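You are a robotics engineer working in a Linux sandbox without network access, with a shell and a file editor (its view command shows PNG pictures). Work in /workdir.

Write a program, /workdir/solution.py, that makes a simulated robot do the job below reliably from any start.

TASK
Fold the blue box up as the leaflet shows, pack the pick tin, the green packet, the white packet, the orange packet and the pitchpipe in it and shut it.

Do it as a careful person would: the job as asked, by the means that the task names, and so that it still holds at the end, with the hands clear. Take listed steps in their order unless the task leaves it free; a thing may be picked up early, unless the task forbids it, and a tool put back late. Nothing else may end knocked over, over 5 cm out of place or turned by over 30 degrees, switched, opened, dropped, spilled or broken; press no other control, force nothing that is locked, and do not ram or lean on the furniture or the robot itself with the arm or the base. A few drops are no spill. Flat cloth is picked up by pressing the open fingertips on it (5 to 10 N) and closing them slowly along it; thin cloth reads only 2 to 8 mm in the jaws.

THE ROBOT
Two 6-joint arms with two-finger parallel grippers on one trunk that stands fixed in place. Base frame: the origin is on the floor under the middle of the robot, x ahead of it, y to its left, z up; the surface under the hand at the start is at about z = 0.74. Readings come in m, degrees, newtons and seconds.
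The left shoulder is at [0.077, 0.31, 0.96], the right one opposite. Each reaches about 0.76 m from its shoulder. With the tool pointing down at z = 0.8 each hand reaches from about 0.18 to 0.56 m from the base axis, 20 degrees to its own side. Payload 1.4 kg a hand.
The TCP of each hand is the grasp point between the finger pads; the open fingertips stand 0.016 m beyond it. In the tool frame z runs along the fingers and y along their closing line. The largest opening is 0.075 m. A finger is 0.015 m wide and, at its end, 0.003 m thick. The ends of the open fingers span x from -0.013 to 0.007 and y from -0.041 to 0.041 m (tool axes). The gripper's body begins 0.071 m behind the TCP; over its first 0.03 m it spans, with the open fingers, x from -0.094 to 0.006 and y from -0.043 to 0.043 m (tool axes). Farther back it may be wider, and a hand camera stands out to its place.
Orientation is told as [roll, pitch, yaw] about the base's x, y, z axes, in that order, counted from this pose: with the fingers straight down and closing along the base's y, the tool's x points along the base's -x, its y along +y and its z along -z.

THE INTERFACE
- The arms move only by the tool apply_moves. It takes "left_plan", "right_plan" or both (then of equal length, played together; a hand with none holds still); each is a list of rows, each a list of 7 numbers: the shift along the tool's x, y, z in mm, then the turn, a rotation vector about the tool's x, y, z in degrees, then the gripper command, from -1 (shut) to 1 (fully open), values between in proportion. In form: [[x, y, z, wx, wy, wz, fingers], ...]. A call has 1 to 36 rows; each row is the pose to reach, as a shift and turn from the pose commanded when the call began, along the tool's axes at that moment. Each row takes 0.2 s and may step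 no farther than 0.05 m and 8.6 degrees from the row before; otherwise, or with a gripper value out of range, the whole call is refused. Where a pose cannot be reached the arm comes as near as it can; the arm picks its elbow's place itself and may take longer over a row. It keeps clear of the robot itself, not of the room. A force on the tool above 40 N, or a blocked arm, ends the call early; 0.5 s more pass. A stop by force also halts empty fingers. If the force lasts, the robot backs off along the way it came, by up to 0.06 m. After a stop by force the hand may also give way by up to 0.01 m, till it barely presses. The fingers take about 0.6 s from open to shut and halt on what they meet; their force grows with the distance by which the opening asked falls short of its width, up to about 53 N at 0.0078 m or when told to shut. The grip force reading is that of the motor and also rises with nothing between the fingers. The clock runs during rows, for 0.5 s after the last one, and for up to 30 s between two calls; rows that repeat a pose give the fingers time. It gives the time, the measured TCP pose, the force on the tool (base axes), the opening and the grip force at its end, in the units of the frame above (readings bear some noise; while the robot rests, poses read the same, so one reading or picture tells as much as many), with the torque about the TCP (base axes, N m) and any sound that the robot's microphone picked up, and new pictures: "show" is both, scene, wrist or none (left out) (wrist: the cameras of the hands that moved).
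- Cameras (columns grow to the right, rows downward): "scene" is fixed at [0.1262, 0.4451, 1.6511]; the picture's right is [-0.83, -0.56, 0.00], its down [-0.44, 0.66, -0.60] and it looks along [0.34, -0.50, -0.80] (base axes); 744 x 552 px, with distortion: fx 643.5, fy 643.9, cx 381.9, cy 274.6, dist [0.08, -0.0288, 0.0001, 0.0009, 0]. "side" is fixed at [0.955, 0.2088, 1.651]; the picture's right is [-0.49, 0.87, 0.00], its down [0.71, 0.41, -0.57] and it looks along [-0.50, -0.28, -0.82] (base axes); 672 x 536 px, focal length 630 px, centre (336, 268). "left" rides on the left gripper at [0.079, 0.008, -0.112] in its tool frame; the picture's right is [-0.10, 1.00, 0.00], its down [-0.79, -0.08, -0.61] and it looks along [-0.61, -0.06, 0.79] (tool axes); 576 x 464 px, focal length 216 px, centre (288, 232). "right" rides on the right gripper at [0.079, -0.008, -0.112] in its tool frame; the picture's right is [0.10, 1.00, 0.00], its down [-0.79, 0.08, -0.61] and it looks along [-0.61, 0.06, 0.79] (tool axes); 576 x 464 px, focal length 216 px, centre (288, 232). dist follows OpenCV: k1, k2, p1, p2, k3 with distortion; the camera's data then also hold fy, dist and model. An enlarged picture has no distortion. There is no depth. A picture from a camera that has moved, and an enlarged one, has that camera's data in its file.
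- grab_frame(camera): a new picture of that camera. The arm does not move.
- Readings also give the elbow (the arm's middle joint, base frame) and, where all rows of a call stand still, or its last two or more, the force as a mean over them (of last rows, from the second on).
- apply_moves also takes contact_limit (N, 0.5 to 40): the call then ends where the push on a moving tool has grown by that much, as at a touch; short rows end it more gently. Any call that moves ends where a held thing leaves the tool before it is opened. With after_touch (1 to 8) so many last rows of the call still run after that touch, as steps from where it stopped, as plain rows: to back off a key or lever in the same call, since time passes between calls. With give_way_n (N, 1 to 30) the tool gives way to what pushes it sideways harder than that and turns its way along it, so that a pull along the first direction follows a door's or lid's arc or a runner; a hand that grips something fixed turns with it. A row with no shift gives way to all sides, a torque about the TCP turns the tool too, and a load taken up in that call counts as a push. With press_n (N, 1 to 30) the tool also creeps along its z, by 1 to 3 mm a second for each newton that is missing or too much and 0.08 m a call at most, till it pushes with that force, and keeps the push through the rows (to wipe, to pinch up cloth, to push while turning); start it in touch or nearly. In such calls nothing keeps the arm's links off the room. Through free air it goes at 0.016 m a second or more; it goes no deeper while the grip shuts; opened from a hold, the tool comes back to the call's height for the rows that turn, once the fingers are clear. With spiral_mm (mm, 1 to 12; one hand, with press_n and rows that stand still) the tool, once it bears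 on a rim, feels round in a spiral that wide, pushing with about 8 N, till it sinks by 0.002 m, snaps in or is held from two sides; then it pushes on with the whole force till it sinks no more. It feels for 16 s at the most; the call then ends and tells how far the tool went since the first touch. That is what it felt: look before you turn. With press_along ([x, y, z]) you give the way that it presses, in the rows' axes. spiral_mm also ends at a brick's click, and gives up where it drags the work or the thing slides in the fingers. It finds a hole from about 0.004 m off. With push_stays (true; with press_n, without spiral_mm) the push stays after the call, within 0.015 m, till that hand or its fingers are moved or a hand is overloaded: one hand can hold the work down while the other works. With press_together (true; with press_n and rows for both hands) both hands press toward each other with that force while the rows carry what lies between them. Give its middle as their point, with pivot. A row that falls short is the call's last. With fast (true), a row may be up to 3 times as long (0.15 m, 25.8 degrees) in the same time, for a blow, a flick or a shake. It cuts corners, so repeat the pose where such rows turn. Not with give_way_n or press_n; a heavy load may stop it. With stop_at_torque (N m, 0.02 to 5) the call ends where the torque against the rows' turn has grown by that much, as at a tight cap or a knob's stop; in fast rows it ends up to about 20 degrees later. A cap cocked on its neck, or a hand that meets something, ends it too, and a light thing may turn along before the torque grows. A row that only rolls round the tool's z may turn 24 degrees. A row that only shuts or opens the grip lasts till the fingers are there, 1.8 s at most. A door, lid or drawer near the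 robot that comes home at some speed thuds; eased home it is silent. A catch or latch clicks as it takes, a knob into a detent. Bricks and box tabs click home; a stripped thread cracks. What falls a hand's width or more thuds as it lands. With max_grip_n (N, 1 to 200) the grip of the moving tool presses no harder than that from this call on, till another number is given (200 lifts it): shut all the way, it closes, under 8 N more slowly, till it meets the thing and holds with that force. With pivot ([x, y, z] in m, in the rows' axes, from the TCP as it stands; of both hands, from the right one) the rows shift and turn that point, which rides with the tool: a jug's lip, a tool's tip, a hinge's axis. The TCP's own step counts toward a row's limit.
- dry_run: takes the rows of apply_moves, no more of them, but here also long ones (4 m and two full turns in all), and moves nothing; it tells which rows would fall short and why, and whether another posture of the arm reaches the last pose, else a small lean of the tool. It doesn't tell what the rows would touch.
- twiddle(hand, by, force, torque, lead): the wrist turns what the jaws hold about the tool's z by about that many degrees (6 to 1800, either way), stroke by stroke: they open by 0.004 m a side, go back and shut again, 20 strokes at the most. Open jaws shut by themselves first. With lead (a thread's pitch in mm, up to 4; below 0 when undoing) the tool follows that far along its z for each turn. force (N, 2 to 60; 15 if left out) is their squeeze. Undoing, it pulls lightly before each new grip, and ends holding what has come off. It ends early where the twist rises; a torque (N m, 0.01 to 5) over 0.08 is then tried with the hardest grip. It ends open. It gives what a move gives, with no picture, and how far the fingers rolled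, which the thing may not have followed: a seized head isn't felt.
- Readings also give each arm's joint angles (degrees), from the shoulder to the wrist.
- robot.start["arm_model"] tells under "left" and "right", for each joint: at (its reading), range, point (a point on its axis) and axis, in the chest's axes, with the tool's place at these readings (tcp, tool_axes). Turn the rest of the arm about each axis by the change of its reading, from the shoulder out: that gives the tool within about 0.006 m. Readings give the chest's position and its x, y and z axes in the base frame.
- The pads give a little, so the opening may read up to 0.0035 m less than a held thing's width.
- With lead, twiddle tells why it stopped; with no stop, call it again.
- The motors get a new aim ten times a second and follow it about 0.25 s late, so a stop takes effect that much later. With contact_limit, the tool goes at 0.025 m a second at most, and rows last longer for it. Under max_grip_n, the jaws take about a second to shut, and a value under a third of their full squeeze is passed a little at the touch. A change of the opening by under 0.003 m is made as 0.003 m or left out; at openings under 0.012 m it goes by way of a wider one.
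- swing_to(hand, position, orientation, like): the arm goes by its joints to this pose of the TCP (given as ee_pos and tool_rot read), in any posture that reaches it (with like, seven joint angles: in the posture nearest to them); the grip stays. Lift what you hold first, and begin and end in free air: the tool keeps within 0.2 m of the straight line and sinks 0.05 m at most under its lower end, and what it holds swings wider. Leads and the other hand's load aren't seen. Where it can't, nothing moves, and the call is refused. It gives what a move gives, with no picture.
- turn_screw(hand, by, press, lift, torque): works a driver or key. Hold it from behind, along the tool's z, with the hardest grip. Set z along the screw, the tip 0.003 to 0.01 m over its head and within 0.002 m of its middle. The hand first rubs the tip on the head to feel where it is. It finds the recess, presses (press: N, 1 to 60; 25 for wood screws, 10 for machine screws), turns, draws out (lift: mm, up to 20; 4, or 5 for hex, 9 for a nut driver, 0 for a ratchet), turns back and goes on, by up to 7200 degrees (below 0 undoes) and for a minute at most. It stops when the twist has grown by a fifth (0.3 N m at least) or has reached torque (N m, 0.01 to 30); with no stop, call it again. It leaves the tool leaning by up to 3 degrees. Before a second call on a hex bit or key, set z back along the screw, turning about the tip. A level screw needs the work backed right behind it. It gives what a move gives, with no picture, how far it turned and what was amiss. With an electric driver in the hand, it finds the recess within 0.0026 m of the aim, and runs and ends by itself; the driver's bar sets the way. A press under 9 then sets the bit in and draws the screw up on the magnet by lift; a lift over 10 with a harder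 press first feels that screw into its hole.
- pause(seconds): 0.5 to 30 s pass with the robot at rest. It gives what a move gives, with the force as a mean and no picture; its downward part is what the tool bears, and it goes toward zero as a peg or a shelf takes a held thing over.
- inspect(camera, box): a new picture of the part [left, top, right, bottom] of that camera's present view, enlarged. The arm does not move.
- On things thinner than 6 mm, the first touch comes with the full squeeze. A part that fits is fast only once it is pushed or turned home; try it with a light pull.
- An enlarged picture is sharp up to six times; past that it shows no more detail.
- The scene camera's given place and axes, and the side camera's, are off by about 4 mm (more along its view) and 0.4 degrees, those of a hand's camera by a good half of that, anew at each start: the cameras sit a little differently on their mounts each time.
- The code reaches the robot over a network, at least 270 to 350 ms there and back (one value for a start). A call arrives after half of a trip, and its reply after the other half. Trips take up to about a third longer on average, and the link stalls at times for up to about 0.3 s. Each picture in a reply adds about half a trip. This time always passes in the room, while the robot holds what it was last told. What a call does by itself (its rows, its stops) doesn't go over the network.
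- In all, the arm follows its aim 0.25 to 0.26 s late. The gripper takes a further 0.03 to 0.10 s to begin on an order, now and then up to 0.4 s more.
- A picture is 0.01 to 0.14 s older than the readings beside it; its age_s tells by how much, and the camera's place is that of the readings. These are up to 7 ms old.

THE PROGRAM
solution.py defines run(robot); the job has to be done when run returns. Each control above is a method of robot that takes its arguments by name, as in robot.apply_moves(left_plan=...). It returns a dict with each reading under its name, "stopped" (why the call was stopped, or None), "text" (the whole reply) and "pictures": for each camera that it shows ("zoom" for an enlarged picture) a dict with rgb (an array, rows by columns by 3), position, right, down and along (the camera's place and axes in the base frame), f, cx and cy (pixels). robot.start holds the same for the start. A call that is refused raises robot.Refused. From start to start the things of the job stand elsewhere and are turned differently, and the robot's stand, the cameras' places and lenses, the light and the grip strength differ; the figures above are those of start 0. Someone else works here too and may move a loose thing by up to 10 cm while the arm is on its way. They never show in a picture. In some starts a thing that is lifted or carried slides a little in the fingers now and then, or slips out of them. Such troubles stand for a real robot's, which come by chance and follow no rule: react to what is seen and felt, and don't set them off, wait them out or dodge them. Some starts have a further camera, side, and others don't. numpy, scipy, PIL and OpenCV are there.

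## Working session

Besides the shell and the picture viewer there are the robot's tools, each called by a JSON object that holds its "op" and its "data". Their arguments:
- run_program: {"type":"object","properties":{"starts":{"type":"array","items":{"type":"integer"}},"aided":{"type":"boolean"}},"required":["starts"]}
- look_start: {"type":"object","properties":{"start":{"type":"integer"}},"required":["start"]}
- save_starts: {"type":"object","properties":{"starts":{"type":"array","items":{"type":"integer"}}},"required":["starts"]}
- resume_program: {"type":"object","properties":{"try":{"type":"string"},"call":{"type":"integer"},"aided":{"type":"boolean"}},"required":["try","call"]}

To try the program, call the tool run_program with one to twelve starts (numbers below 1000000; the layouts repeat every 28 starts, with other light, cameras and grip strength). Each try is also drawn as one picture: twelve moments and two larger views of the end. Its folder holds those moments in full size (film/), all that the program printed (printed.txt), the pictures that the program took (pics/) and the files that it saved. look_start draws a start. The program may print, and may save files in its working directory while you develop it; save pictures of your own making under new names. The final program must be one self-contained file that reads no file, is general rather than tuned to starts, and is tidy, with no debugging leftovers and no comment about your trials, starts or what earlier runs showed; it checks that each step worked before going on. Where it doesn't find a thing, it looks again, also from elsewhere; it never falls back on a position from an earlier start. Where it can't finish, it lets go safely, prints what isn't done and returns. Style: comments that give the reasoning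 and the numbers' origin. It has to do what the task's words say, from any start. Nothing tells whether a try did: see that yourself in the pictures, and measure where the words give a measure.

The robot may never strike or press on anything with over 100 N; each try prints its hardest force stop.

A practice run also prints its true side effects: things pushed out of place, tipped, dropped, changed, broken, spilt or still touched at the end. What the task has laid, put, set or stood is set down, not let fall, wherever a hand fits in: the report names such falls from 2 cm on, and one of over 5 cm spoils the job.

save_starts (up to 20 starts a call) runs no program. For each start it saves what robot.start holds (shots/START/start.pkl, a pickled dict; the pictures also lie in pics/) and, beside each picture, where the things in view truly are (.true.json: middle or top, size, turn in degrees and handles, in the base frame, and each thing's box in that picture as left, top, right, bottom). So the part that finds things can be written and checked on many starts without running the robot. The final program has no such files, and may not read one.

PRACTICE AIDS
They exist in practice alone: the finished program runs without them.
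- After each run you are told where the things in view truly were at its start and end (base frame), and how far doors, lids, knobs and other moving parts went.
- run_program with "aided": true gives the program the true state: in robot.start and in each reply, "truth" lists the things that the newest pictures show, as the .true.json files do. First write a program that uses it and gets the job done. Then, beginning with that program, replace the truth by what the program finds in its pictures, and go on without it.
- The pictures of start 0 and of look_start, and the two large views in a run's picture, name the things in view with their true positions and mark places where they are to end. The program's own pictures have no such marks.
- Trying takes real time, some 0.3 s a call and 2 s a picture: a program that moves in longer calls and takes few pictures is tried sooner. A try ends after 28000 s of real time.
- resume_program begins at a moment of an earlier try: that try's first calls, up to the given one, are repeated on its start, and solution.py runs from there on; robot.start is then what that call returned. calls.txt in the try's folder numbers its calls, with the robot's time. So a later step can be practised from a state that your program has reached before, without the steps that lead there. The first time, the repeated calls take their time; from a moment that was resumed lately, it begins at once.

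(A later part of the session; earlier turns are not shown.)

View /workdir/runs/104_start120/film.png

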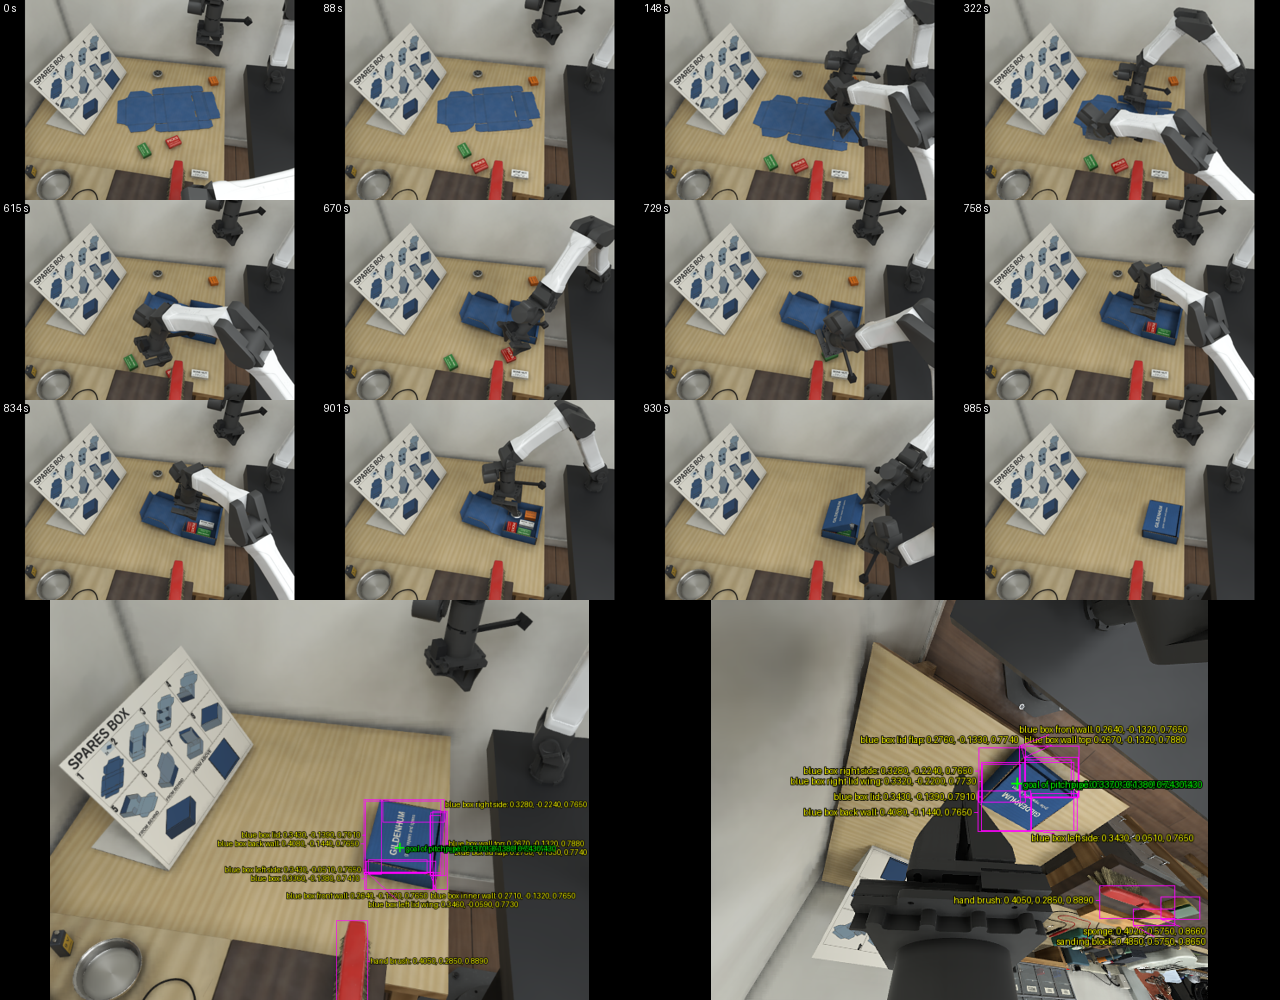

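```bash
cd /workdir && cp -r src old/src_104 && cat src/10_geom.py src/20_box.py
```

```text
import collections
import contextlib
import dataclasses
import functools
import itertools
import math
import re

import cv2
import numpy as np
from scipy.linalg import block_diag
from scipy.spatial.distance import cdist
from scipy.spatial.transform import Rotation

MM = 1e-3
TABLE = 0.74  # the height of the table's top
HANDS = ('left', 'right')
SIGN = {'left': 1, 'right': -1}
OTHER = {'left': 'right', 'right': 'left'}
TOOL_DOWN = np.diag([-1.0, 1.0, -1.0])  # the tool's axes at roll = pitch = yaw = 0


class Trouble(Exception):
    """A step did not work."""


class Slipped(Trouble):
    """What a hand held has left it."""


# --------------------------------------------------------------------------- geometry

def rot_vec(degrees):
    return cv2.Rodrigues(np.radians(np.asarray(degrees, float)))[0]


def rot_z(degrees):
    return rot_vec((0, 0, degrees))


def vec_rot(matrix):
    """The rotation vector of a matrix, in degrees."""
    spin = np.array([matrix[2, 1] - matrix[1, 2], matrix[0, 2] - matrix[2, 0], matrix[1, 0] - matrix[0, 1]])
    sine = math.sqrt(spin @ spin) + 1e-12
    return spin / sine * math.degrees(math.atan2(sine, matrix.trace() - 1))


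def pose(position=(0, 0, 0), axes=np.eye(3)):
    t = np.eye(4)
    t[:3, :3], t[:3, 3] = axes, position
    return t


def on_table(x, y, yaw=0.0):
    """A frame that lies on the table's top."""
    return pose((x, y, TABLE), rot_z(yaw))


def heading(t):
    return math.degrees(math.atan2(t[1, 0], t[0, 0]))


def inverse(t):
    return pose(-t[:3, :3].T @ t[:3, 3], t[:3, :3].T)


def apply(t, points):
    return np.asarray(points, float) @ t[:3, :3].T + t[:3, 3]


def turn_about(point, axis, degrees):
    r = rot_vec(np.multiply(axis, degrees))
    return pose(point - r @ point, r)


def unit(v):
    v = np.asarray(v, float)
    return v / np.linalg.norm(v, axis=-1, keepdims=True)


def wrap(degrees, period=360):
    return (degrees + period / 2) % period - period / 2


def blend(a, b, s):
    """The pose a share s of the way from a to b."""
    turn = vec_rot(a[:3, :3].T @ b[:3, :3])
    return pose(a[:3, 3] + s * (b[:3, 3] - a[:3, 3]), a[:3, :3] @ rot_vec(s * turn))


def gap(a, b):
    """Distance (m) and turn (degrees) between two poses."""
    return np.linalg.norm(a[:3, 3] - b[:3, 3]), np.linalg.norm(vec_rot(a[:3, :3].T @ b[:3, :3]))


def rectangle(x0, x1, y0, y1):
    return np.array([(x0, y0, 0), (x1, y0, 0), (x1, y1, 0), (x0, y1, 0)], float)


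def distances(blocks, spheres):
    """How far each sphere (x, y, z, radius) is from the nearest block (frame, low, high)."""
    frames, low, high = map(np.array, zip(*blocks))
    local = (spheres[:, :3] - frames[:, None, :3, 3]) @ frames[:, :3, :3]
    beyond = np.maximum(low[:, None] - local, local - high[:, None])
    signed = np.linalg.norm(np.maximum(beyond, 0), axis=2) + np.minimum(beyond.max(2), 0)
    return signed.min(0) - spheres[:, 3]


def between(these, those):
    """The gaps between two sets of spheres."""
    return cdist(these[:, :3], those[:, :3]) - these[:, 3:] - those[:, 3]


def read_pose(reply, hand):
    axes = Rotation.from_euler('xyz', reply[hand + '_tool_rot'], degrees=True).as_matrix()
    return pose(reply[hand + '_ee_pos'], axes @ TOOL_DOWN)


class Chain:
    """One arm's kinematics, from robot.start['arm_model'] (its third joint is a dummy)."""
    USED = [0, 1, 3, 4, 5, 6]

    def __init__(self, start, hand):
        model = start['arm_model'][hand]
        chest = pose(start['chest position'], np.array(start['chest axes']).T)
        self.at = np.array(model['at'])[self.USED]
        self.low, self.high = np.array(model['range'])[self.USED].T
        # The elbow is straight at 14 degrees, and near that the arm neither follows its rows nor gives
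        # way to a touch. Keeping it bent by 20 more costs only 8 mm of reach.
        self.low[2] = 34
        self.points = apply(chest, np.array(model['point'])[self.USED])
        self.axes = unit(np.array(model['axis'])[self.USED] @ chest[:3, :3].T)
        axes = Rotation.from_matrix(np.array(model['tool_axes']).T).as_matrix()
        self.tool = chest @ pose(model['tcp'], axes)
        # A joint's motion is the exponential of its twist, which Rodrigues' formula gives.
        self.twists = np.zeros((6, 4, 4))
        self.twists[:, :3, :3] = np.cross(np.eye(3), self.axes[:, None])
        self.twists[:, :3, 3] = np.cross(self.points, self.axes)

    def forward(self, q):
        """The tool's pose, and a point and the direction of each joint's axis."""
        angles = np.radians(q - self.at)[:, None, None]
        turns = np.eye(4) + np.sin(angles) * self.twists + (1 - np.cos(angles)) * (self.twists @ self.twists)
        links = np.array(list(itertools.accumulate(turns, np.matmul)))
        points = (links[:, :3, :3] @ self.points[..., None])[..., 0] + links[:, :3, 3]
        return links[-1] @ self.tool, points, (links[:, :3, :3] @ self.axes[..., None])[..., 0]

    def guess(self, goal):
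        """A posture near the one for this pose: the arm turned toward it, the wrist rolled."""
        toward = goal[:3, 3] - 0.2 * goal[:3, 2] - self.points[0]
        swing = math.degrees(math.atan2(toward[1], toward[0]))
        yaw = math.degrees(math.atan2(-goal[0, 1], goal[1, 1]))
        mirror = np.sign(self.axes[0, 2])  # the left arm counts these two joints the other way
        return np.array([mirror * swing, 35, 110, 10, 90, mirror * np.clip(wrap(swing - yaw), -110, 110)])

    def solve(self, goal, q, margin=2.0):
        """Joint angles for a pose by damped least squares, and whether they reach it."""
        q = np.array(q, float)
        for _ in range(20):
            t, points, axes = self.forward(q)
            turn = np.radians(vec_rot(goal[:3, :3] @ t[:3, :3].T))
            error = np.r_[goal[:3, 3] - t[:3, 3], 0.2 * turn]
            if np.linalg.norm(error) < 1e-4:
                return q, True
            jac = np.vstack([np.cross(axes, t[:3, 3] - points).T, 0.2 * axes.T])
            step = np.degrees(np.linalg.solve(jac.T @ jac + 1e-5 * np.eye(6), jac.T @ error))
            step *= min(1.0, 25 / np.abs(step).max())
            q = np.clip(q + step, self.low + margin, self.high - margin)
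        return q, False


# --------------------------------------------------------------------------- the box

# The blank in its own frame, in mm, measured in rectified close-ups: the origin is on the table
# under the floor's middle, x points to the lid, y to the left. The creases lie in the middle of
# the card's thickness. A panel is (parent, point on its crease, the crease's direction, outline);
# a positive angle lifts it off the table. The floor's own angle is its tilt about the back crease.
CARD = 3.0
Panel = collections.namedtuple('Panel', 'parent point axis outline')


def make_panels():
    def both_halves(half):
        return half + [(x, -y) for x, y in reversed(half)]

    panels = {
        'floor': (None, (71.5, 0), (0, 1), both_halves([(-71.5, 86.5), (71.5, 86.5)])),
        'front': ('floor', (-71.5, 0), (0, 1), both_halves([(-118.6, 87.5), (-71.5, 87.5)])),
        'top': ('front', (-118.6, 0), (0, 1), both_halves([(-125.3, 83.4), (-118.6, 83.4)])),
        'inner': ('top', (-125.3, 0), (0, 1), both_halves(
            [(-170.7, 29), (-173.7, 31), (-173.7, 63), (-170.7, 65), (-170.7, 80.4), (-125.3, 83.2)])),
        'back': ('floor', (71.5, 0), (0, -1), both_halves([(71.5, 86.5), (119, 86.5)])),
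        'lid': ('back', (119, 0), (0, -1), both_halves([(119, 81.8), (251.5, 81.8)])),
        'flap': ('lid', (251.5, 0), (0, -1), both_halves([(251.5, 76.5), (289.9, 65)])),
    }
    for side, s in (('left', 1), ('right', -1)):
        def mirrored(points):
            return [(x, s * y) for x, y in points][::s]

        panels[side + ' side'] = ('floor', (0, s * 86.5), (s, 0), mirrored(
            [(-69, 86.5), (-69, 133.2), (69, 133.2), (69, 86.5)]))
        panels[side + ' front ear'] = (side + ' side', (-68, 0), (0, 1), mirrored(
            [(-128.4, 89.4), (-128.4, 121), (-108.3, 131.4), (-68, 131.4), (-68, 89.4)]))
        panels[side + ' back ear'] = (side + ' side', (68, 0), (0, -1), mirrored(
            [(68, 89.4), (68, 131.4), (103, 131.4), (122.4, 121), (122.4, 89.4)]))
        panels[side + ' wing'] = ('lid', (0, s * 81.8), (s, 0), mirrored(
            [(125, 81.8), (126.8, 90.3), (131.6, 97.4), (140.2, 104.8), (151.6, 112.4),
             (167.5, 120.3), (229.4, 120.3), (244.3, 81.8)]))
    return {name: Panel(parent, np.array([*point, CARD / 2]) * MM, np.array([*axis, 0.0]),
                        np.array(outline, float) * MM)
            for name, (parent, point, axis, outline) in panels.items()}


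PANELS = make_panels()
SLOTS = [np.array([(-67, s * 29), (-62.8, s * 29), (-62.8, s * 66), (-67, s * 66)])[::s] * MM
         for s in (1, -1)]


def panel_poses(angles):
    """For each panel, the motion from its place in the flat blank to its folded place."""
    poses = {}
    for name, (parent, point, axis, _) in PANELS.items():
        poses[name] = poses.get(parent, np.eye(4)) @ turn_about(point, axis, angles.get(name, 0.0))
    return poses


def carried_by(name):
    """A panel and all those that hang on it."""
    return [name] + [n for child, panel in PANELS.items() if panel.parent == name
                     for n in carried_by(child)]


def on_panel(name, angles, x, y, off):
    """Where the blank's point (x, y) goes, taken `off` out from the panel's outer face (mm)."""
    return apply(panel_poses(angles)[name], np.array([x, y, -off]) * MM) / MM


def inside(outline, xy):
    """Which points lie within an outline (crossing count)."""
    a, b = outline, np.roll(outline, -1, 0)
    x, y = xy[..., 0, None], xy[..., 1, None]
    crossing = a[:, 0] + (y - a[:, 1]) * (b[:, 0] - a[:, 0]) / (b[:, 1] - a[:, 1] + 1e-12)
    return (((a[:, 1] > y) != (b[:, 1] > y)) & (x < crossing)).sum(-1) % 2 == 1


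def rim_samples(spacing=0.004):
    """Points along each panel's rim: (points, outward directions, is it a cut and not a crease)."""
    rims = {}
    for name, (*_, outline) in PANELS.items():
        points, outward = [], []
        for loop in [outline] + (SLOTS if name == 'floor' else []):
            for a, b in zip(loop, np.roll(loop, -1, 0)):
                n = int(np.linalg.norm(b - a) / spacing)
                points += [a + (b - a) * (i + 0.5) / n for i in range(n)]
                outward += [unit([a[1] - b[1], b[0] - a[0]])] * n
        points, outward = np.array(points), np.array(outward)
        beyond = points + 0.0012 * outward
        crease = np.any([inside(other.outline, beyond) for key, other in PANELS.items()
                         if key != name and key != 'floor'], 0)
        if name != 'floor':
            crease |= inside(PANELS['floor'].outline, beyond)
        zeros = np.zeros((len(points), 1))
        rims[name] = np.hstack([points, zeros + CARD / 2 * MM]), np.hstack([outward, zeros]), ~crease
    return rims


RIMS = rim_samples()


@dataclasses.dataclass(frozen=True)
class Box:
    """Where the box lies and how far each crease is folded."""
    frame: np.ndarray
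    angles: dict

    def folded(self, angles):
        return Box(self.frame, {**self.angles, **angles})

    def poses(self):
        return {name: self.frame @ t for name, t in panel_poses(self.angles).items()}

    def outlines(self):
        return [apply(t, np.insert(PANELS[name].outline, 2, CARD / 2 * MM, axis=1))
                for name, t in self.poses().items()]

    def blocks(self):
        return [(t, [*PANELS[name].outline.min(0), 0], [*PANELS[name].outline.max(0), CARD * MM])
                for name, t in self.poses().items()]


# --------------------------------------------------------------------------- the things to pack

@dataclasses.dataclass(frozen=True)
class Thing:
    """Sizes in mm. Its frame lies under its middle, with x along its longer side."""
    name: str
    colour: str
    size: tuple
    slot: tuple  # its place on the box's floor: x, y and turn
    bevel: float = 0.0  # with rounded edges, its outline is that of a thing this much lower
    round: bool = False

    def footprint(self, margin=0.0):
        x, y = self.size[0] / 2 + margin, self.size[1] / 2 + margin
        if self.round:
            return np.array([rot_z(a) @ [x, 0, 0] for a in range(0, 360, 15)]) * MM
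        return rectangle(-x, x, -y, y) * MM

    def block(self, frame):
        x, y, z = np.array(self.size) * MM
        return frame, [-x / 2, -y / 2, 0], [x / 2, y / 2, z]


# The part of the floor (mm, low and high corner) that the flap, the wings and the ears leave free.
FREE_FLOOR = np.array([(-58.5, -76.5), (66.5, 76.5)])
# The slots make two rows. They leave 6 mm or more between the things and to that part's edge, and
# 17 mm for the fingers.
THINGS = [
    Thing('pick tin', 'red', (58, 42, 17), (38, 37, 90), 4.5),
    Thing('green packet', 'green', (56, 36, 18), (-22, 49, 0)),
    Thing('white packet', 'white', (62, 26, 17), (-21, 1, 0)),
    Thing('orange packet', 'orange', (48, 38, 20), (-26, -48, 0)),
    Thing('pitchpipe', 'black', (52, 52, 17), (33, -40, 0), 2.5, round=True),
]
```

```bash
cd /workdir && cat src/30_vision.py
```

```text
# --------------------------------------------------------------------------- pictures

# Hues as (log(red / green), log(blue / green)), counted from that of the table's wood in the same
# picture, which takes out each camera's cast. They are medians over many pictures.
WOOD = (0.14, -0.29)
HUES = {'wood': (0, 0), 'planks': (0.13, 0.19), 'grey': (-0.125, 0.26), 'blue': (-0.53, 0.65),
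        'red': (0.75, 0.17), 'green': (-0.58, -0.19), 'orange': (0.48, -0.57)}
GREYS = ('grey', 'white', 'black')
COLOURS = [*HUES, 'white', 'black']


class View:
    """A picture with its camera. `pose` has the picture's right, down and along as its axes."""

    def __init__(self, picture, camera):
        self.camera = camera
        axes = np.array([picture['right'], picture['down'], picture['along']]).T
        self.pose = pose(picture['position'], Rotation.from_matrix(axes).as_matrix())
        self.seat, self.joints = self.pose, None  # for a hand's camera: on the tool, and the arm's
        self.focal = np.array([picture['f'], picture.get('fy', picture['f'])])
        # The given centre counts from the picture's corner, array indices from a pixel's middle.
        self.centre = np.array([picture['cx'], picture['cy']]) - 0.5
        self.dist = np.array(picture.get('dist', np.zeros(5)), float)

        smooth = cv2.GaussianBlur(np.asarray(picture['rgb'], np.float32), (0, 0), 0.7)
        logs = np.log(smooth + 4)
        hue, light = logs[..., [0, 2]] - logs[..., [1]], logs[..., 1]
        woody = np.all(np.abs(hue - WOOD) < (0.13, 0.14), -1) & (light > 3.5)
        enough = woody.mean() > 0.01
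        hue -= np.median(hue[woody], 0) if enough else WOOD
        wood = np.median(light[woody]) if enough else 4.9
        light = light - wood
        # In parts of the wood's brightness: the card has 0.3 to 0.45 in the light, 0.15 in shade.
        self.blueness = (smooth[..., 2] - smooth[..., 0]) / math.exp(wood)
        self.label = np.uint8(np.argmin([((hue - h) ** 2).sum(-1) for h in np.float32(list(HUES.values()))], 0))
        grey = self.label == COLOURS.index('grey')
        self.label[grey & (light > -0.25)] = COLOURS.index('white')
        self.label[grey & (light < -0.35)] = COLOURS.index('black')
        # The arms are grey, black and white; thin grey lines are only blue and wood blurred.
        square = np.ones((5, 5), np.uint8)
        self.hidden = cv2.dilate(cv2.morphologyEx(np.uint8(grey) * 255, cv2.MORPH_OPEN, square), square)

    def shows(self, *colours):
        """1 where the picture has one of these colours, else 0."""
        return np.float32([name in colours for name in COLOURS])[self.label]

    def pixels(self, local):
        """Pixels of points given in the camera's own frame."""
        xy = local[..., :2] / np.maximum(local[..., 2:], 1e-3)
        if self.dist.any():
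            k1, k2, p1, p2, k3 = self.dist
            x, y = xy[..., 0], xy[..., 1]
            r = np.minimum(x * x + y * y, 1.5)
            s = 1 + r * (k1 + r * (k2 + r * k3))
            xy = np.stack([x * s + 2 * p1 * x * y + p2 * (r + 2 * x * x),
                           y * s + p1 * (r + 2 * y * y) + 2 * p2 * x * y], -1)
        return xy * self.focal + self.centre

    def project(self, points):
        return self.pixels(apply(inverse(self.pose), points))

    def rays(self, pixels):
        """Directions, in the camera's own frame, of the rays through these pixels."""
        xy = (pixels - self.centre) / self.focal
        ones = np.ones(xy.shape[:-1] + (1,))
        for _ in range(4 if self.dist.any() else 0):
            xy = xy + (pixels - self.pixels(np.concatenate([xy, ones], -1))) / self.focal
        return np.concatenate([xy, ones], -1)

    def shadow(self, points, level):
        """Where these points seem to lie on a level."""
        eye = self.pose[:3, 3]
        return eye + (points - eye) * (eye[2] - level) / np.maximum(eye[2] - points[:, 2:], 0.01)

    def within(self, pixels, margin):
        size = np.array(self.label.shape[::-1])
        return np.all((pixels > margin) & (pixels < size - 1 - margin), -1)


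def sample(image, pixels):
    """Interpolated values at an array of pixels (rows x columns x 2); 0 outside the picture."""
    pixels = np.clip(pixels, -1e4, 1e4).astype(np.float32)
    return cv2.remap(image, pixels[..., 0], pixels[..., 1], cv2.INTER_LINEAR)


# --------------------------------------------------------------------------- seen from above

class Plan:
    """A square grid on a level, in which pictures and outlines are compared as seen from above."""

    def __init__(self, middle, half, cell, level=TABLE):
        self.middle, self.cell, self.half = np.array(middle[:2]), cell, round(half / cell)
        self.level = level

    def points(self):
        steps = np.arange(-self.half, self.half + 1) * self.cell
        x, y = np.meshgrid(steps + self.middle[0], steps + self.middle[1])
        return np.stack([x, y, np.full_like(x, self.level)], -1)

    def picture(self, view, image):
        return sample(image, view.project(self.points))

    def draw(self, outlines):
        canvas = np.zeros((2 * self.half + 1,) * 2, np.uint8)
        for outline in outlines:
            corners = ((outline[:, :2] - self.middle) / self.cell + self.half) * 16
            cv2.fillPoly(canvas, [np.round(corners).astype(np.int32)], 255, cv2.LINE_AA, 4)
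        return canvas.astype(np.float32) / 255

    def mean(self, within, without=()):
        """Weights that give a picture's mean within some outlines, but not within others."""
        area = np.maximum(self.draw(within) - self.draw(without), 0)
        return area / area.sum()


def match(views, image, stencil, size, middle, span, cell, yaws, level=TABLE):
    """The frame, within `span` of `middle`, at which a shape of this size fits the views best.

    Also gives its score in each view. The scores are cubed before they are summed, so that
    views in which something stands in the way count for little."""
    small, shifts = Plan(middle, size, cell, level), Plan(middle, span, cell, level)
    large = Plan(middle, (small.half + shifts.half) * cell, cell, level)
    maps = [(view, large.picture(view, image(view))) for view in views]
    best = -1.0, 0.0, on_table(*middle[:2])
    for yaw in yaws:
        frame = on_table(*middle[:2], yaw)
        scores = np.array([cv2.matchTemplate(seen, stencil(small, view, frame), cv2.TM_CCORR)
                           for view, seen in maps])
        total = (np.maximum(scores, 0) ** 3).sum(0)
        at = np.unravel_index(total.argmax(), total.shape)
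        if total[at] > best[0]:
            best = total[at], scores[:, at[0], at[1]], on_table(*shifts.points[at][:2], yaw)
    return best[2], best[1]


def find_table(views):
    """The frame at the table's front right corner: wood within its two edges, none outside."""
    def stencil(plan, view, frame):
        def bands(near, far):
            return [apply(frame, rectangle(near, far, near, 0.62)),
                    apply(frame, rectangle(near, 0.48, near, far))]
        return plan.mean(bands(0, 0.04)) - plan.mean(bands(-0.04, 0.04), bands(0, 0.04))

    def image(view):  # the blank may overhang the edge, so blue tells nothing
        return view.shows('wood') + 0.5 * view.shows('blue')

    frame, _ = match(views, image, stencil, 0.66, (0.45, -0.35), 0.4, 0.01, range(-60, 61, 3))
    yaws = heading(frame) + np.arange(-3, 3.1, 0.5)
    return match(views, image, stencil, 0.66, frame[:3, 3], 0.03, 0.003, yaws)[0]


def find_box(views, box, span, turn):
    """The box, folded as it is, moved to where its outline covers most blue and least else."""
    def stencil(plan, view, frame):
        return plan.mean([view.shadow(o, TABLE) for o in Box(frame, box.angles).outlines()])

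    def image(view):  # an arm may hide part of it, so grey tells nothing
        return 2 * view.shows('blue') + view.shows(*GREYS) - 1

    yaws = heading(box.frame) + np.arange(-turn, turn + 0.1, 3)
    frame, _ = match(views, image, stencil, 0.33, box.frame[:3, 3], span, 0.006, yaws)
    yaws = heading(frame) + np.arange(-3, 3.1, 1)
    return Box(match(views, image, stencil, 0.33, frame[:3, 3], 0.015, 0.003, yaws)[0], box.angles)


def fit_thing(views, thing, middle, span, yaws):
    """The frame, at the height of `middle`, at which a thing's top has its colour and what is
    around it has not; and its score in each view. Its sides may be in the shade and don't count."""
    base, top = middle[2], middle[2] + (thing.size[2] - thing.bevel) * MM

    def stencil(plan, view, frame):
        def outline(margin, *heights):
            foot = apply(frame, thing.footprint(margin))[:, :2]
            corners = np.vstack([np.insert(foot, 2, z, axis=1) for z in heights])
            return [cv2.convexHull(np.float32(view.shadow(corners, top)[:, :2]))[:, 0]]
        return plan.mean(outline(0, top)) - plan.mean(outline(6, base, top), outline(0, base, top))

    def image(view):  # the print is grey, or blurs into other hues, so it is closed over
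        square = np.ones((5, 5) if view.joints is None else (9, 9))
        return np.maximum(view.shows(*GREYS), cv2.morphologyEx(view.shows(thing.colour), cv2.MORPH_CLOSE, square))

    frame, scores = match(views, image, stencil, 0.07, middle, span, 0.002, [0] if thing.round else yaws, top)
    frame[2, 3] = base
    return frame, scores


def find_thing(views, thing, middle, span, ground, close, least):
    """A thing's frame, or None. `ground` tells the height at which it would lie at some points (nan
    where it can't). It has to score `least`: with `close`, only the hands' cameras measure it."""
    spot, plan = Plan(middle, 0.055, 0.004), Plan(middle, span + 0.055, 0.004, TABLE + 0.012)
    ring = np.linalg.norm(spot.points[..., :2] - spot.middle, axis=-1)
    core, around = ring < 0.015, (ring > 0.038) & (ring < 0.052)
    weights = np.float32(core / core.sum() - around / around.sum())
    scores = np.array([cv2.filter2D(plan.picture(view, view.shows(thing.colour)), -1, weights)
                       for view in views])
    heights = ground(plan.points)
    possible = np.isfinite(heights) & (np.abs(plan.points[..., :2] - plan.middle).max(-1) <= span)
    total = (np.maximum(scores - 0.15, 0) ** 2).sum(0) * possible
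    found = []
    for _ in range(5 if span > 0.2 else 3):
        at = np.unravel_index(total.argmax(), total.shape)
        if total[at] < 0.05:
            break
        ranked = [views[i] for i in np.argsort(-scores[:, at[0], at[1]])]
        best = [view for view in ranked if view.joints is not None or not close][:4]
        frame, fits = fit_thing(best, thing, [*plan.points[at][:2], heights[at]], 0.02, range(0, 180, 6))
        if fits.max() > least:
            found.append((fits.max() ** 3 * total[at], frame))
        total[np.linalg.norm(plan.points - plan.points[at], axis=-1) < 0.04] = 0
    return max(found, key=lambda pair: pair[0])[1] if found else None


# --------------------------------------------------------------------------- the box's rims

def first_hit(to_camera, rays):
    """The index of the panel whose face each ray meets first (-1: none)."""
    depth, index = np.full(len(rays), np.inf), np.full(len(rays), -1)
    for i, (name, t) in enumerate(to_camera.items()):
        eye, d, outline = inverse(t)[:3, 3], rays @ t[:3, :3], PANELS[name].outline
        along = ((CARD * MM if eye[2] > 0 else 0.0) - eye[2]) / (d[:, 2] + 1e-12)
        xy = eye[:2] + along[:, None] * d[:, :2]
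        hit = (along > 0) & (along < depth) & np.all((xy > outline.min(0)) & (xy < outline.max(0)), 1)
        if hit.any():
            hit[hit] = inside(outline, xy[hit])
        if name == 'floor':
            hit &= ~(inside(SLOTS[0], xy) | inside(SLOTS[1], xy))
        depth[hit], index[hit] = along[hit], i
    return index


def visible_rims(view, poses, only):
    """The points of some panels' rims at which the picture should turn from blue to something else.

    Gives each one's panel, its place in the camera's frame, its pixel and the outward direction."""
    to_camera = {name: inverse(view.pose) @ t for name, t in poses.items()}
    parts = []
    for name in only:
        t, (rim, outward, cut) = to_camera[name], RIMS[name]
        up = np.array([0, 0, math.copysign(CARD / 2 * MM, inverse(t)[2, 3])])
        local = apply(t, rim + up)
        at = view.pixels(local)
        tangent = outward[:, [1, 0, 2]] * [1, -1, 0]
        normal = unit((view.pixels(apply(t, rim + up + MM * tangent)) - at)[:, ::-1] * [1, -1] + 1e-9)
        out = ((view.pixels(apply(t, rim + up + MM * outward)) - at) * normal).sum(1)
        normal *= np.sign(out)[:, None]
        # A cut edge is brown: where it is 2 px wide it shows even in front of another panel.
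        brown = cut & (((view.pixels(apply(t, rim - up)) - at) * normal).sum(1) > 2)
        keep = view.within(at, 4) & (local[:, 2] > 0.03) & (np.abs(out) > 0.12)
        index = np.full(len(rim), list(PANELS).index(name))
        parts.append([part[keep] for part in (index, local, at, normal, brown)])
    index, local, at, normal, brown = map(np.concatenate, zip(*parts))
    rays = view.rays(np.vstack([at + step * normal for step in (-1.2, 2, 4)]))
    own, near, far = first_hit(to_camera, rays).reshape(3, -1)
    keep = (own == index) & (brown | ((near < 0) & (far < 0)))
    return index[keep], local[keep], at[keep], normal[keep]


def find_rims(view, pixels, normals, reach):
    """How far along each normal the blue ends (px), whether it does so within reach, and whether
    the place is in view at all."""
    if not len(pixels):
        return np.zeros(0), np.zeros(0, bool), np.zeros(0, bool)
    steps = np.arange(-reach - 2.5, reach + 2.51, 0.5)
    line = pixels[:, None] + steps[None, :, None] * normals[:, None]
    blue, hidden = sample(view.blueness, line), sample(view.hidden, line)
    offsets, before = steps[4:-4], blue[:, :-8]
    fall = blue[:, 2:-6] - blue[:, 6:-2]
    clear = np.maximum(hidden[:, 4:-4], hidden[:, 8:]) < 25
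    good = (before > 0.09) & (fall > 0.35 * before) & clear
    good[:, 1:-1] &= (fall[:, 1:-1] >= fall[:, :-2]) & (fall[:, 1:-1] >= fall[:, 2:])
    good[:, [0, -1]] = False
    best = np.argmin(np.where(good, np.abs(offsets), 1e9), 1).clip(1, len(offsets) - 2)
    rows = np.arange(len(pixels))
    a, b, c = (fall[rows, best + k] for k in (-1, 0, 1))
    peak = np.clip(0.25 * (a - c) / np.minimum(a - 2 * b + c, -1e-6), -0.25, 0.25)
    return offsets[best] + peak, good[rows, best], clear[:, len(offsets) // 2]


def agreement(views, box, only=tuple(PANELS)):
    """How many points of these panels' rims are in view, and how many of those are where told."""
    poses, in_view, met = box.poses(), 0, 0
    for view in views:
        _, _, pixels, normals = visible_rims(view, poses, only)
        _, found, clear = find_rims(view, pixels, normals, 1.5 if view.joints is None else 3)
        in_view, met = in_view + (found | clear).sum(), met + found.sum()
    return in_view, met


def creased(box, name, angle):
    """The box with one crease folded. The wall's top is too narrow to see, and goes with the inner wall."""
    return box.folded({name: angle, **({'top': 0.82 * angle} if name == 'inner' else {})})


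def open_cells(view, box, moving):
    """Rays that pass the box 8 mm apart, beside those of its panels that are not `moving`, and for
    each whether it meets blue (1) or wood (-1)."""
    middle = apply(inverse(view.pose) @ box.frame, [0.05, 0, 0.03])
    spacing = max(3, round(0.008 * view.focal[0] / np.linalg.norm(middle)))
    votes = (view.shows('blue') - view.shows('wood'))[::spacing, ::spacing]
    rays = view.rays(spacing * np.argwhere(votes)[:, ::-1].astype(float))
    near = np.linalg.norm(np.cross(unit(rays), middle), axis=1) < 0.28
    rays, votes = rays[near], votes[votes != 0][near]
    free = first_hit({n: inverse(view.pose) @ t for n, t in box.poses().items() if n not in moving}, rays) < 0
    return rays[free], votes[free]


def seek_creases(views, box, ranges):
    """Find one crease after the other within its range, by the rims and by the blue that its panels
    cover. Gives the merit of the result, the share of those rims that it explains, and the box."""
    def merit(box, panels):
        (in_view, met), poses = agreement(views, box, panels), box.poses()
        covered = sum(votes[first_hit({n: inverse(view.pose) @ poses[n] for n in moving}, rays) >= 0].sum()
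                      for view, (rays, votes) in zip(views, cells))
        return met - 0.4 * in_view + covered, met / max(in_view, 1)

    moving = [n for n in PANELS if any(n in carried_by(name) for name in ranges)]
    cells = [open_cells(view, box, moving) for view in views]
    for name, (low, high) in ranges.items():
        # Steps that move the panel's far end by about 3 mm.
        far = max(np.abs((PANELS[n].outline - PANELS[name].point[:2]) @ PANELS[name].axis[[1, 0]]).max()
                  for n in carried_by(name))
        angles = np.arange(low, high + 0.1, max(1.5, 0.17 / far))
        merits = [merit(creased(box, name, angle), carried_by(name))[0] for angle in angles]
        box = creased(box, name, angles[np.argmax(merits - 0.1 * np.abs(angles - box.angles.get(name, 0)))])
    return *merit(box, moving), box


class Eyes:
    """Takes pictures, and fits the box to them, and with it the errors of cameras and joints."""

    def __init__(self, robot, hands):
        self.robot, self.hands = robot, hands
        self.fixed = [name for name in ('side', 'scene') if name in robot.start['pictures']]
        self.forget()

    def forget(self):
        """Start the errors (mm, degrees) anew, with the spreads that the robot's data sheet tells."""
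        spreads = {name: (4, 4, 7, 0.5, 0.5, 0.5) for name in self.fixed}
        for hand in HANDS:
            spreads.update({hand: (2.5, 2.5, 4.5, 0.25, 0.25, 0.25), (hand, 'joints'): (2.5,) * 6})
        self.errors = {key: np.zeros(6) for key in spreads}
        self.covariance = np.diag(np.ravel(list(spreads.values())) ** 2)
        self.hands.offset = {hand: self.errors[hand, 'joints'] for hand in HANDS}

    def learn(self, change, covariance):
        for error, more in zip(self.errors.values(), change.reshape(-1, 6)):
            error += more
        # The arms sag differently in each posture, so their offsets never count as quite known.
        drift = [0.1 if isinstance(key, tuple) else 0 for key in self.errors]
        self.covariance = covariance + np.diag(np.repeat(drift, 6) ** 2)

    def feel(self, hand, height):
        """Learn from shut fingers that rest at a known height. Pictures alone hardly tell a camera
        that sits too high on its hand from a hand that is too high."""
        tool, points, axes = self.hands.links(hand)
        tip = min(apply(tool @ TIP, rectangle(-6, 6, -2.5, 2.5) * MM), key=lambda corner: corner[2])
        rise = np.radians(np.cross(axes, tip - points)[:, 2]) / MM
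        row = np.ravel([rise * (key == (hand, 'joints')) for key in self.errors])
        gain = self.covariance @ row / (row @ self.covariance @ row + 0.5)
        self.learn(gain * (height - tip[2]) / MM, self.covariance - np.outer(gain, row @ self.covariance))

    def views(self, hands):
        return [self.view(camera) for camera in (*self.fixed, *hands)]

    def view(self, camera):
        view = View(self.robot.grab_frame(camera=camera)['pictures'][camera], camera)
        if camera in HANDS:
            view.seat = inverse(read_pose(self.hands.reply, camera)) @ view.pose
            view.joints = self.hands.joints(camera)
        self.place(view)
        return view

    def place(self, view, mount=0.0, offset=0.0):
        """Give a view its true pose. Returns its arm's joint axes as (points, directions)."""
        mount = self.errors[view.camera] + mount
        view.pose = view.seat @ pose(mount[:3] * MM, rot_vec(mount[3:]))
        if view.joints is None:
            return None
        q = view.joints + self.hands.offset[view.camera] + offset
        tool, *axes = self.hands.chain[view.camera].forward(q)
        view.pose = tool @ view.pose
        return axes

    def fit(self, views, box, play, reaches, learn=False):
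        """The box that fits the rims best, by least squares with each unknown's spread as a prior.

        The unknowns, in mm and degrees: the box's place, its creases (`play` gives their spreads),
        a small error of each view's own and, to `learn` them, the cameras' mounts and the joints'
        offsets. The rims are sought anew for each of the `reaches` (mm)."""
        spread = {'box': [30, 30, 10], 'creases': [play.get(name, 1e-3) for name in PANELS]}
        for i, view in enumerate(views):
            spread[i] = np.repeat((0.4, 0.03) if view.joints is None else (0.8, 0.25), 3)
        prior = np.diag(np.concatenate(list(spread.values())) ** -2.0)
        own = len(prior)
        if learn:
            prior = block_diag(prior, np.linalg.inv(self.covariance))
            spread.update(self.errors)
        ends = np.cumsum([0] + [len(s) for s in spread.values()])
        column = {key: slice(a, b) for key, a, b in zip(spread, ends, ends[1:])}
        x, information = np.zeros(len(prior)), prior
        hangs = np.array([[n in carried_by(crease) for crease in PANELS] for n in PANELS])

        def value(key):
            return x[column[key]] if key in column else 0.0

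        def moved():
            dx, dy, turn = value('box')
            angles = {n: box.angles.get(n, 0.0) + d for n, d in zip(PANELS, value('creases'))}
            return Box(box.frame @ pose((dx * MM, dy * MM, 0), rot_z(turn)), angles)

        for reach in reaches:
            now, rows, misses, scales = moved(), [], [], []
            poses = now.poses()
            creases = ([apply(t, PANELS[n].point) for n, t in poses.items()],
                       [t[:3, :3] @ PANELS[n].axis for n, t in poses.items()])
            for i, view in enumerate(views):
                arm = self.place(view, value(i) + value(view.camera), value((view.camera, 'joints')))
                index, local, pixels, normals = visible_rims(view, poses, PANELS)
                if len(index) < 10:
                    continue
                span = max(2, round(reach * MM * view.focal[0] / np.median(local[:, 2])))
                miss, found, _ = find_rims(view, pixels, normals, span)
                # How far a rim's image moves along its normal for each m that its point moves.
                across = normals * view.focal / local[:, 2:]
                pull = np.c_[across, -(across * local[:, :2]).sum(1) / local[:, 2]] @ view.pose[:3, :3].T
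                moment = np.cross(apply(view.pose, local), pull)

                def by_turns(points, axes):
                    return np.radians(moment @ np.transpose(axes) + pull @ np.cross(points, axes).T)

                def by_motion(t):
                    return np.c_[pull @ t[:3, :3] * MM, by_turns([t[:3, 3]] * 3, t[:3, :3].T)]

                jac = np.zeros((len(index), len(x)))
                jac[:, column['box']] = by_motion(now.frame)[:, [0, 1, 5]]
                jac[:, column['creases']] = by_turns(*creases) * hangs[index]
                jac[:, column[i]] = -by_motion(view.pose)
                if learn:
                    jac[:, column[view.camera]] = jac[:, column[i]]
                    if arm:
                        jac[:, column[view.camera, 'joints']] = -by_turns(*arm)
                rows.append(jac[found])
                misses.append(miss[found])
                scales.append(np.full(found.sum(), 0.3 + span / 4))
            if not rows:
                break
            jac, miss, scale = map(np.concatenate, (rows, misses, scales))
            step = np.zeros(len(x))
            for _ in range(4):
                # Neighbouring points share their errors, so each counts as if 2 px were its noise.
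                weight = 0.25 / (1 + ((miss - jac @ step) / scale) ** 2)
                information = (jac.T * weight) @ jac + prior
                step = np.linalg.solve(information, jac.T @ (weight * miss) - prior @ x)
            x += step
        if learn:
            self.learn(x[own:], np.linalg.inv(information)[own:, own:])
        for i, view in enumerate(views):
            self.place(view, value(i))
        return moved()

    def track(self, views, box, ranges):
        """The box after small moves, and with the creases in `ranges` anywhere within those."""
        play = {name: 4 for name in PANELS if abs(box.angles.get(name, 0)) > 3}
        box = self.fit(views, box, play, (10, 5))
        if ranges:
            found = [seek_creases(views, box, ranges)]
            if found[0][1] < 0.7:  # the first search took the last crease to be where it should
                name, (low, high) = list(ranges.items())[-1]
                found += [seek_creases(views, creased(box, name, a), ranges) for a in np.arange(low, high, 15)]
            box = max(found, key=lambda result: result[0])[2]
        return self.fit(views, box, {**play, **dict.fromkeys(ranges, 8)}, (5, 3, 2))
```

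```bash
cd /workdir && cat src/40_hands.py; awk 'length>112{print FILENAME": "FNR": "length}' src/[1-6]*.py
```

```text
# --------------------------------------------------------------------------- the hands

TIP = pose([0, 0, 14.5 * MM])  # the fingers' ends, seen from the TCP
OPEN = 75.0
# N m per radian, from how far each joint gives way while a hand presses on the table.
STIFFNESS = np.array([260, 350, 200, 48, 15, 11.0])
# The hand's shape in mm from the fingers' ends, measured in close-ups. A finger thickens toward
# its root, and its edge on the tool's -x side slants at 43 degrees.
FINGER = np.array([(0, 2.5), (22, 6), (30, 7), (40, 11), (60, 20), (72, 24)])
PALM = np.array([(x, y, -100, 18) for x in (-77, -45, -12) for y in (-27, 0, 27)]
                + [(-44, 0, -135, 32), (-44, 0, -170, 32)]  # the neck
                + [(x, 0, -145, 12) for x in (0, 20, 40, 60)] + [(82, 0, -135, 22)])  # the camera
BEAM = (np.eye(4), (-0.2, -0.5, 0), (0.165, 0.5, 0.857))  # the part of the robot that it keeps off

# Ways through the air, the lowest first: the height to go up to, and how far toward the hand's side.
DETOURS = ((0, 0), (0.87, 0), (0.93, 0), (0.85, 0.1), (1.02, 0), (0.93, 0.12), (1.0, 0.12), (1.0, 0.2))


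def finger_face(spacing):
    """Points over a finger's outer face: (x, thickness, z)."""
    return np.array([(x, np.interp(depth, *FINGER.T), -depth) for depth in np.arange(0, 73, spacing)
                     for x in np.linspace(-6 - 0.93 * depth, 6, 2 + int(depth / (spacing + 4)))])


FINE_FACE, COARSE_FACE = finger_face(2), finger_face(12)


def first_free(ways):
    """The first of some (lack of room, ...) that lacks next to none, or else the least bad one."""
    tried = []
    for way in ways:
        if way[0] < 0.003:
            return way
        tried.append(way)
    return min(tried, key=lambda way: way[0])


@dataclasses.dataclass(frozen=True)
class Tip:
    """Where the fingers' ends are to be, in a frame that lies on the table (mm, degrees, N)."""
    place: tuple
    lean: tuple = (0, 0)  # how far the wrist leans toward the frame's x and y
    yaw: float = 0.0  # at 0 the fingers close along y, and the camera stands out toward -x
    width: float = 0.0
    finger: int = 0  # place is that of the pad on the tool's +y or -y side; 0: midway between them
    push: tuple = (0, 0, 0)  # on the work
    squeeze: bool = False  # the jaws are told to shut, and `width` is that of what they hold
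    carry: np.ndarray = dataclasses.field(default_factory=pose)  # moves the frame, hand and all

    def but(self, **changes):
        return dataclasses.replace(self, **changes)

    def shifted(self, *by):
        return self.but(place=np.add(self.place, by), push=(0, 0, 0))

    def pressing(self, force, sideways=(0, 0)):
        return self.but(push=(*sideways, -force))

    def opening(self):
        return 0.0 if self.squeeze else self.width

    def pose(self, frame):
        nod, tilt, _ = rot_z(-self.yaw) @ [*self.lean, 0]
        axes = rot_z(self.yaw) @ rot_vec((-tilt, 0, 0)) @ rot_vec((0, nod, 0)) @ TOOL_DOWN
        middle = self.place - axes[:, 1] * self.finger * self.width / 2
        return frame @ self.carry @ pose(middle * MM, axes)


class Hands:
    """Moves the hands to true poses: it allows for the joints' offsets and for their softness."""

    def __init__(self, robot):
        self.robot, self.reply = robot, robot.start
        self.chain = {h: Chain(robot.start, h) for h in HANDS}
        self.offset = {h: np.zeros(6) for h in HANDS}
        self.aim = {h: read_pose(robot.start, h) for h in HANDS}
        self.opening = {h: self.width(h) for h in HANDS}
        self.clicks = 0

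    def width(self, hand):
        return self.reply[hand + '_grip_width'] / MM

    def joints(self, hand):
        """The joint angles as read, made exact from the finer reading of the pose."""
        coarse = np.array(self.reply[hand + '_joint angles'])[Chain.USED]
        return self.chain[hand].solve(read_pose(self.reply, hand), coarse, margin=-20)[0]

    def links(self, hand):
        return self.chain[hand].forward(self.joints(hand) + self.offset[hand])

    def tip(self, hand):
        return self.links(hand)[0] @ TIP

    def posture(self, hand, tip, frame, ease=0):
        """The joint readings that give this tip, or None where the arm doesn't reach it.

        For that the wrist may lean by up to `ease` degrees more: toward the shoulder where the
        place is far, and away from it where the hand's camera would meet the trunk."""
        chain = self.chain[hand]
        toward = unit((apply(inverse(frame @ tip.carry), chain.points[0]) / MM - tip.place)[:2])
        for more in sorted(range(-min(ease, 16), ease + 1, 2), key=abs):
            goal = tip.but(lean=tip.lean + more * toward).pose(frame)
            q, reached = chain.solve(goal @ inverse(TIP), chain.guess(goal), margin=-3)
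            _, points, axes = chain.forward(q)
            levers = np.cross(axes, apply(goal, [0, tip.finger * tip.width / 2 * MM, 0]) - points)
            q += np.degrees(levers @ (frame[:3, :3] @ tip.push) / STIFFNESS) - self.offset[hand]
            if (reached and np.all((q > chain.low + 2.5) & (q < chain.high - 2.5))
                    and distances([BEAM], self.body(hand, q, tip.width)).min() > 0.003):
                return q
        return None

    def needed_posture(self, hand, tip, frame, ease):
        q = self.posture(hand, tip, frame, ease)
        if q is None:
            raise Trouble(f'the {hand} hand does not reach {np.round(tip.pose(frame)[:3, 3], 3)}')
        return q

    def body(self, hand, q, width):
        """Spheres (x, y, z, radius) that fill a hand, its wrist's motors and its forearm."""
        tool, points, axes = self.chain[hand].forward(q)
        x, thick, z = COARSE_FACE.T
        local = np.vstack([np.c_[x, s * (width + thick) / 2, z, thick / 2] for s in (1, -1)] + [PALM])
        arm = [(*(points[4] + along * axes[4]), 0.032) for along in (-0.03, 0.03)] + [(*points[3], 0.046)]
        arm += [(*(points[3] + k / 4 * (points[2] - points[3])), 0.036) for k in (1, 2, 3, 4)]
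        return np.vstack([np.c_[apply(tool @ TIP, local[:, :3] * MM), local[:, 3] * MM], arm])

    def clearance(self, state, blocks):
        """For each sphere of one arm or both (joint readings and opening), the way to what is nearest.

        The robot keeps off itself by its readings, and wants its arms 18 mm apart (asked by dry_run)."""
        read = [self.body(h, s[:6], s[6]) for h, s in state.items()]
        true = [self.body(h, s[:6] + self.offset[h], s[6]) for h, s in state.items()]
        room = np.minimum(distances([BEAM], np.vstack(read)), distances(blocks or [BEAM], np.vstack(true)))
        if len(state) == 1:
            return room
        apart = np.minimum(between(*read) - 0.018, between(*true))
        return np.minimum(room, np.r_[apart.min(1), apart.min(0)])

    def raised(self, hand, state, height, aside=0.0):
        """A hand's joints and opening with its tool lifted to a height and moved toward its own
        side, or as near to that as it goes."""
        tool = self.chain[hand].forward(state[:6])[0]
        tool[:3, 3] += 0, SIGN[hand] * aside, max(0, height - tool[2, 3])
        return np.r_[self.chain[hand].solve(tool, state[:6], margin=4)[0], state[6]]

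    def states_between(self, start, end):
        """States from one to another, in steps that are short enough for a row."""
        count = 0
        for h in HANDS:
            tools = [self.chain[h].forward(q)[0] for q in np.linspace(start[h][:6], end[h][:6], 4)]
            shift, turn = np.max([gap(a, b) for a, b in zip(tools, tools[1:])], 0)
            count = max(count, math.ceil(3 * shift / 0.035 - 0.01), math.ceil(3 * turn / 7.5 - 0.01))
        return [{h: start[h] + (end[h] - start[h]) * (k + 1) / count for h in HANDS}
                for k in range(count)]

    def travel(self, frame, goals, blocks):
        """Bring hands to their tips through free air: by the lowest way that stays 20 mm off
        everything (or as far off as its ends are), together or one after the other."""
        start = {h: np.r_[self.joints(h), self.width(h)] for h in HANDS}
        end = {**start, **{h: np.r_[self.needed_posture(h, tip, frame, 45), tip.width]
                           for h, tip in goals.items()}}
        need = np.minimum(self.clearance(start, blocks), self.clearance(end, blocks)).clip(None, 0.02)

        def leg(group, state):
            """Ways for some hands at rising heights, each with the room that it lacks."""
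            for height, aside in DETOURS:
                states = [state, state]
                for ends, *detour in ((start, height, aside), (end, height, aside), (end, 0, 0)):
                    via = {**state, **{h: self.raised(h, ends[h], *detour) for h in group}}
                    states += self.states_between(states[-1], via)
                yield max((need - self.clearance(s, blocks)).max() for s in states), group, states[1:]

        def route(order):
            legs = []
            for group in order:
                legs.append(first_free(leg(group, legs[-1][2][-1] if legs else start)))
            return max(lack for lack, _, _ in legs), legs

        orders = [[tuple(goals)]] + ([[(h,), (OTHER[h],)] for h in HANDS] if len(goals) > 1 else [])
        lack, legs = first_free(map(route, orders))
        if lack > 0.018:
            raise Trouble('there is no free way for the hands')
        for _, group, states in legs:
            states += states[-1:] * 2  # time to come to rest, as pictures follow
            self.play({h: [(self.chain[h].forward(s[h][:6])[0], s[h][6]) for s in states] for h in group})
        for h in HANDS:
            self.confirm_aim(h)

    def go(self, frame, ways, step=30.0, turn=8.0, dwell=0.0, grip=None, holding=False):
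        """Lead the hands in step through their lists of tips, by at most `step` mm a row."""
        rows = {h: [] for h in ways}
        last = {h: (self.aim[h], self.opening[h]) for h in ways}
        for k in range(max(map(len, ways.values()))):
            tips = {h: way[min(k, len(way) - 1)] for h, way in ways.items()}
            goal = {h: (self.chain[h].forward(self.needed_posture(h, tip, frame, 12))[0], tip.opening())
                    for h, tip in tips.items()}
            count = 1
            for h in ways:
                shift, angle = gap(last[h][0] @ TIP, goal[h][0] @ TIP)
                # The jaws close by some 25 mm in a row's time; 15 leaves them a reserve.
                count = max(count, shift / MM / step, angle / turn,
                            abs(goal[h][1] - last[h][1]) / min(step, 15))
            for share in np.arange(1, math.ceil(count) + 1) / math.ceil(count):
                for h in ways:
                    (a, wide_a), (b, wide_b) = last[h], goal[h]
                    rows[h].append((blend(a, b, share), wide_a + share * (wide_b - wide_a)))
            last = goal
        self.play({h: r + [r[-1]] * round(dwell / 0.2) for h, r in rows.items()}, grip, holding)

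    def grip(self, hand, width, force=200):
        self.play({hand: [(self.aim[hand], width)] * 3}, force)

    def rise(self, height):
        """Draw the fingers out of the work along their length, and lift the hands to a height. The
        one that is higher stays so by up to 60 mm, as its arm may pass over the other hand. If
        they still meet, they go one by one."""
        lead = {h: np.clip(self.aim[h][2, 3] - self.aim[OTHER[h]][2, 3], 0, 0.06) for h in HANDS}
        for group in (HANDS, ['left'], ['right'], ['left']):
            rows = {}
            for h in group:
                state = self.raised(h, np.r_[self.joints(h), self.opening[h]], height + lead[h])
                goal, aim = self.chain[h].forward(state[:6])[0], self.aim[h]
                out = aim @ pose([0, 0, -np.clip(TABLE + 0.08 - aim[2, 3], 0, 0.055)])
                rows[h] = [(blend(a, b, k / n), self.opening[h])
                           for a, b, n in ((aim, out, 4), (out, goal, 9)) for k in range(1, n + 1)]
            with contextlib.suppress(Trouble):
                self.play(rows)
                if group is HANDS:
                    break
        for h in HANDS:
            self.confirm_aim(h)

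    def confirm_aim(self, hand):
        """Rows count from the pose last commanded, which a call that fell short leaves in doubt. In
        free air a hand rests within 4 mm of it; if this one doesn't, its aim is set anew."""
        here = read_pose(self.reply, hand)
        shift, turn = gap(self.aim[hand], here)
        if shift > 0.006 or turn > 2:
            self.aim[hand] = here
            with contextlib.suppress(self.robot.Refused):
                self.reply = self.robot.swing_to(
                    hand=hand, position=self.reply[hand + '_ee_pos'], orientation=self.reply[hand + '_tool_rot'],
                    like=self.reply[hand + '_joint angles'])

    def play(self, rows, grip=None, holding=False):
        """Send rows of (pose, opening), 36 a call. The robot stops when something leaves its jaws,
        and takes card that springs off a finger for that; unless a hand is `holding`, the rows go on."""
        for _ in range(8):
            plans, grip, count = {'max_grip_n': grip} if grip else {}, None, len(next(iter(rows.values())))
            for h in rows:
                steps = [(inverse(self.aim[h]) @ t, w) for t, w in rows[h][:36]]
                plans[h + '_plan'] = [[*(t[:3, 3] / MM).tolist(), *vec_rot(t[:3, :3]).tolist(),
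                                       float(np.clip(2 * w / OPEN - 1, -1, 1))] for t, w in steps]
            try:
                self.reply = self.robot.apply_moves(**plans)
            except self.robot.Refused as refusal:
                raise Trouble(f'a move was refused: {refusal}') from None
            for h in rows:
                self.aim[h], self.opening[h] = rows[h][:36][-1]
            self.clicks += self.reply['text'].count('click')
            stop, done = self.reply['stopped'], 36
            if stop or 'out of reach' in self.reply['text']:
                # A stop puts the aims of both arms where the arms are, so a hand at rest loses its push.
                moved, rows = tuple(rows), {h: rows.get(h) or [(self.aim[h], self.opening[h])] * count for h in HANDS}
                self.aim.update({h: read_pose(self.reply, h) for h in (HANDS if stop else moved)})
                if not stop or 'left the tool' not in stop:
                    raise Trouble(stop or 'out of reach')
                if holding:
                    raise Slipped(stop)
                row = re.search(r'row (\d+)', stop)
                done = min(max(int(row[1]) - 2, 0) if row else 36, count - 1)
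            if done >= count:
                return
            rows = {h: rest[done:] for h, rest in rows.items()}
        raise Trouble('the robot keeps stopping')
src/30_vision.py: 183: 114
src/40_hands.py: 244: 113
src/40_hands.py: 266: 118
src/50_place.py: 331: 113
src/50_place.py: 379: 114
src/60_job.py: 55: 115
src/60_job.py: 82: 122
src/60_job.py: 97: 139
src/60_job.py: 140: 113
src/60_job.py: 152: 121
src/60_job.py: 177: 114
src/60_job.py: 193: 118
src/60_job.py: 215: 115
src/60_job.py: 233: 116
src/60_job.py: 242: 116
src/60_job.py: 441: 114
```

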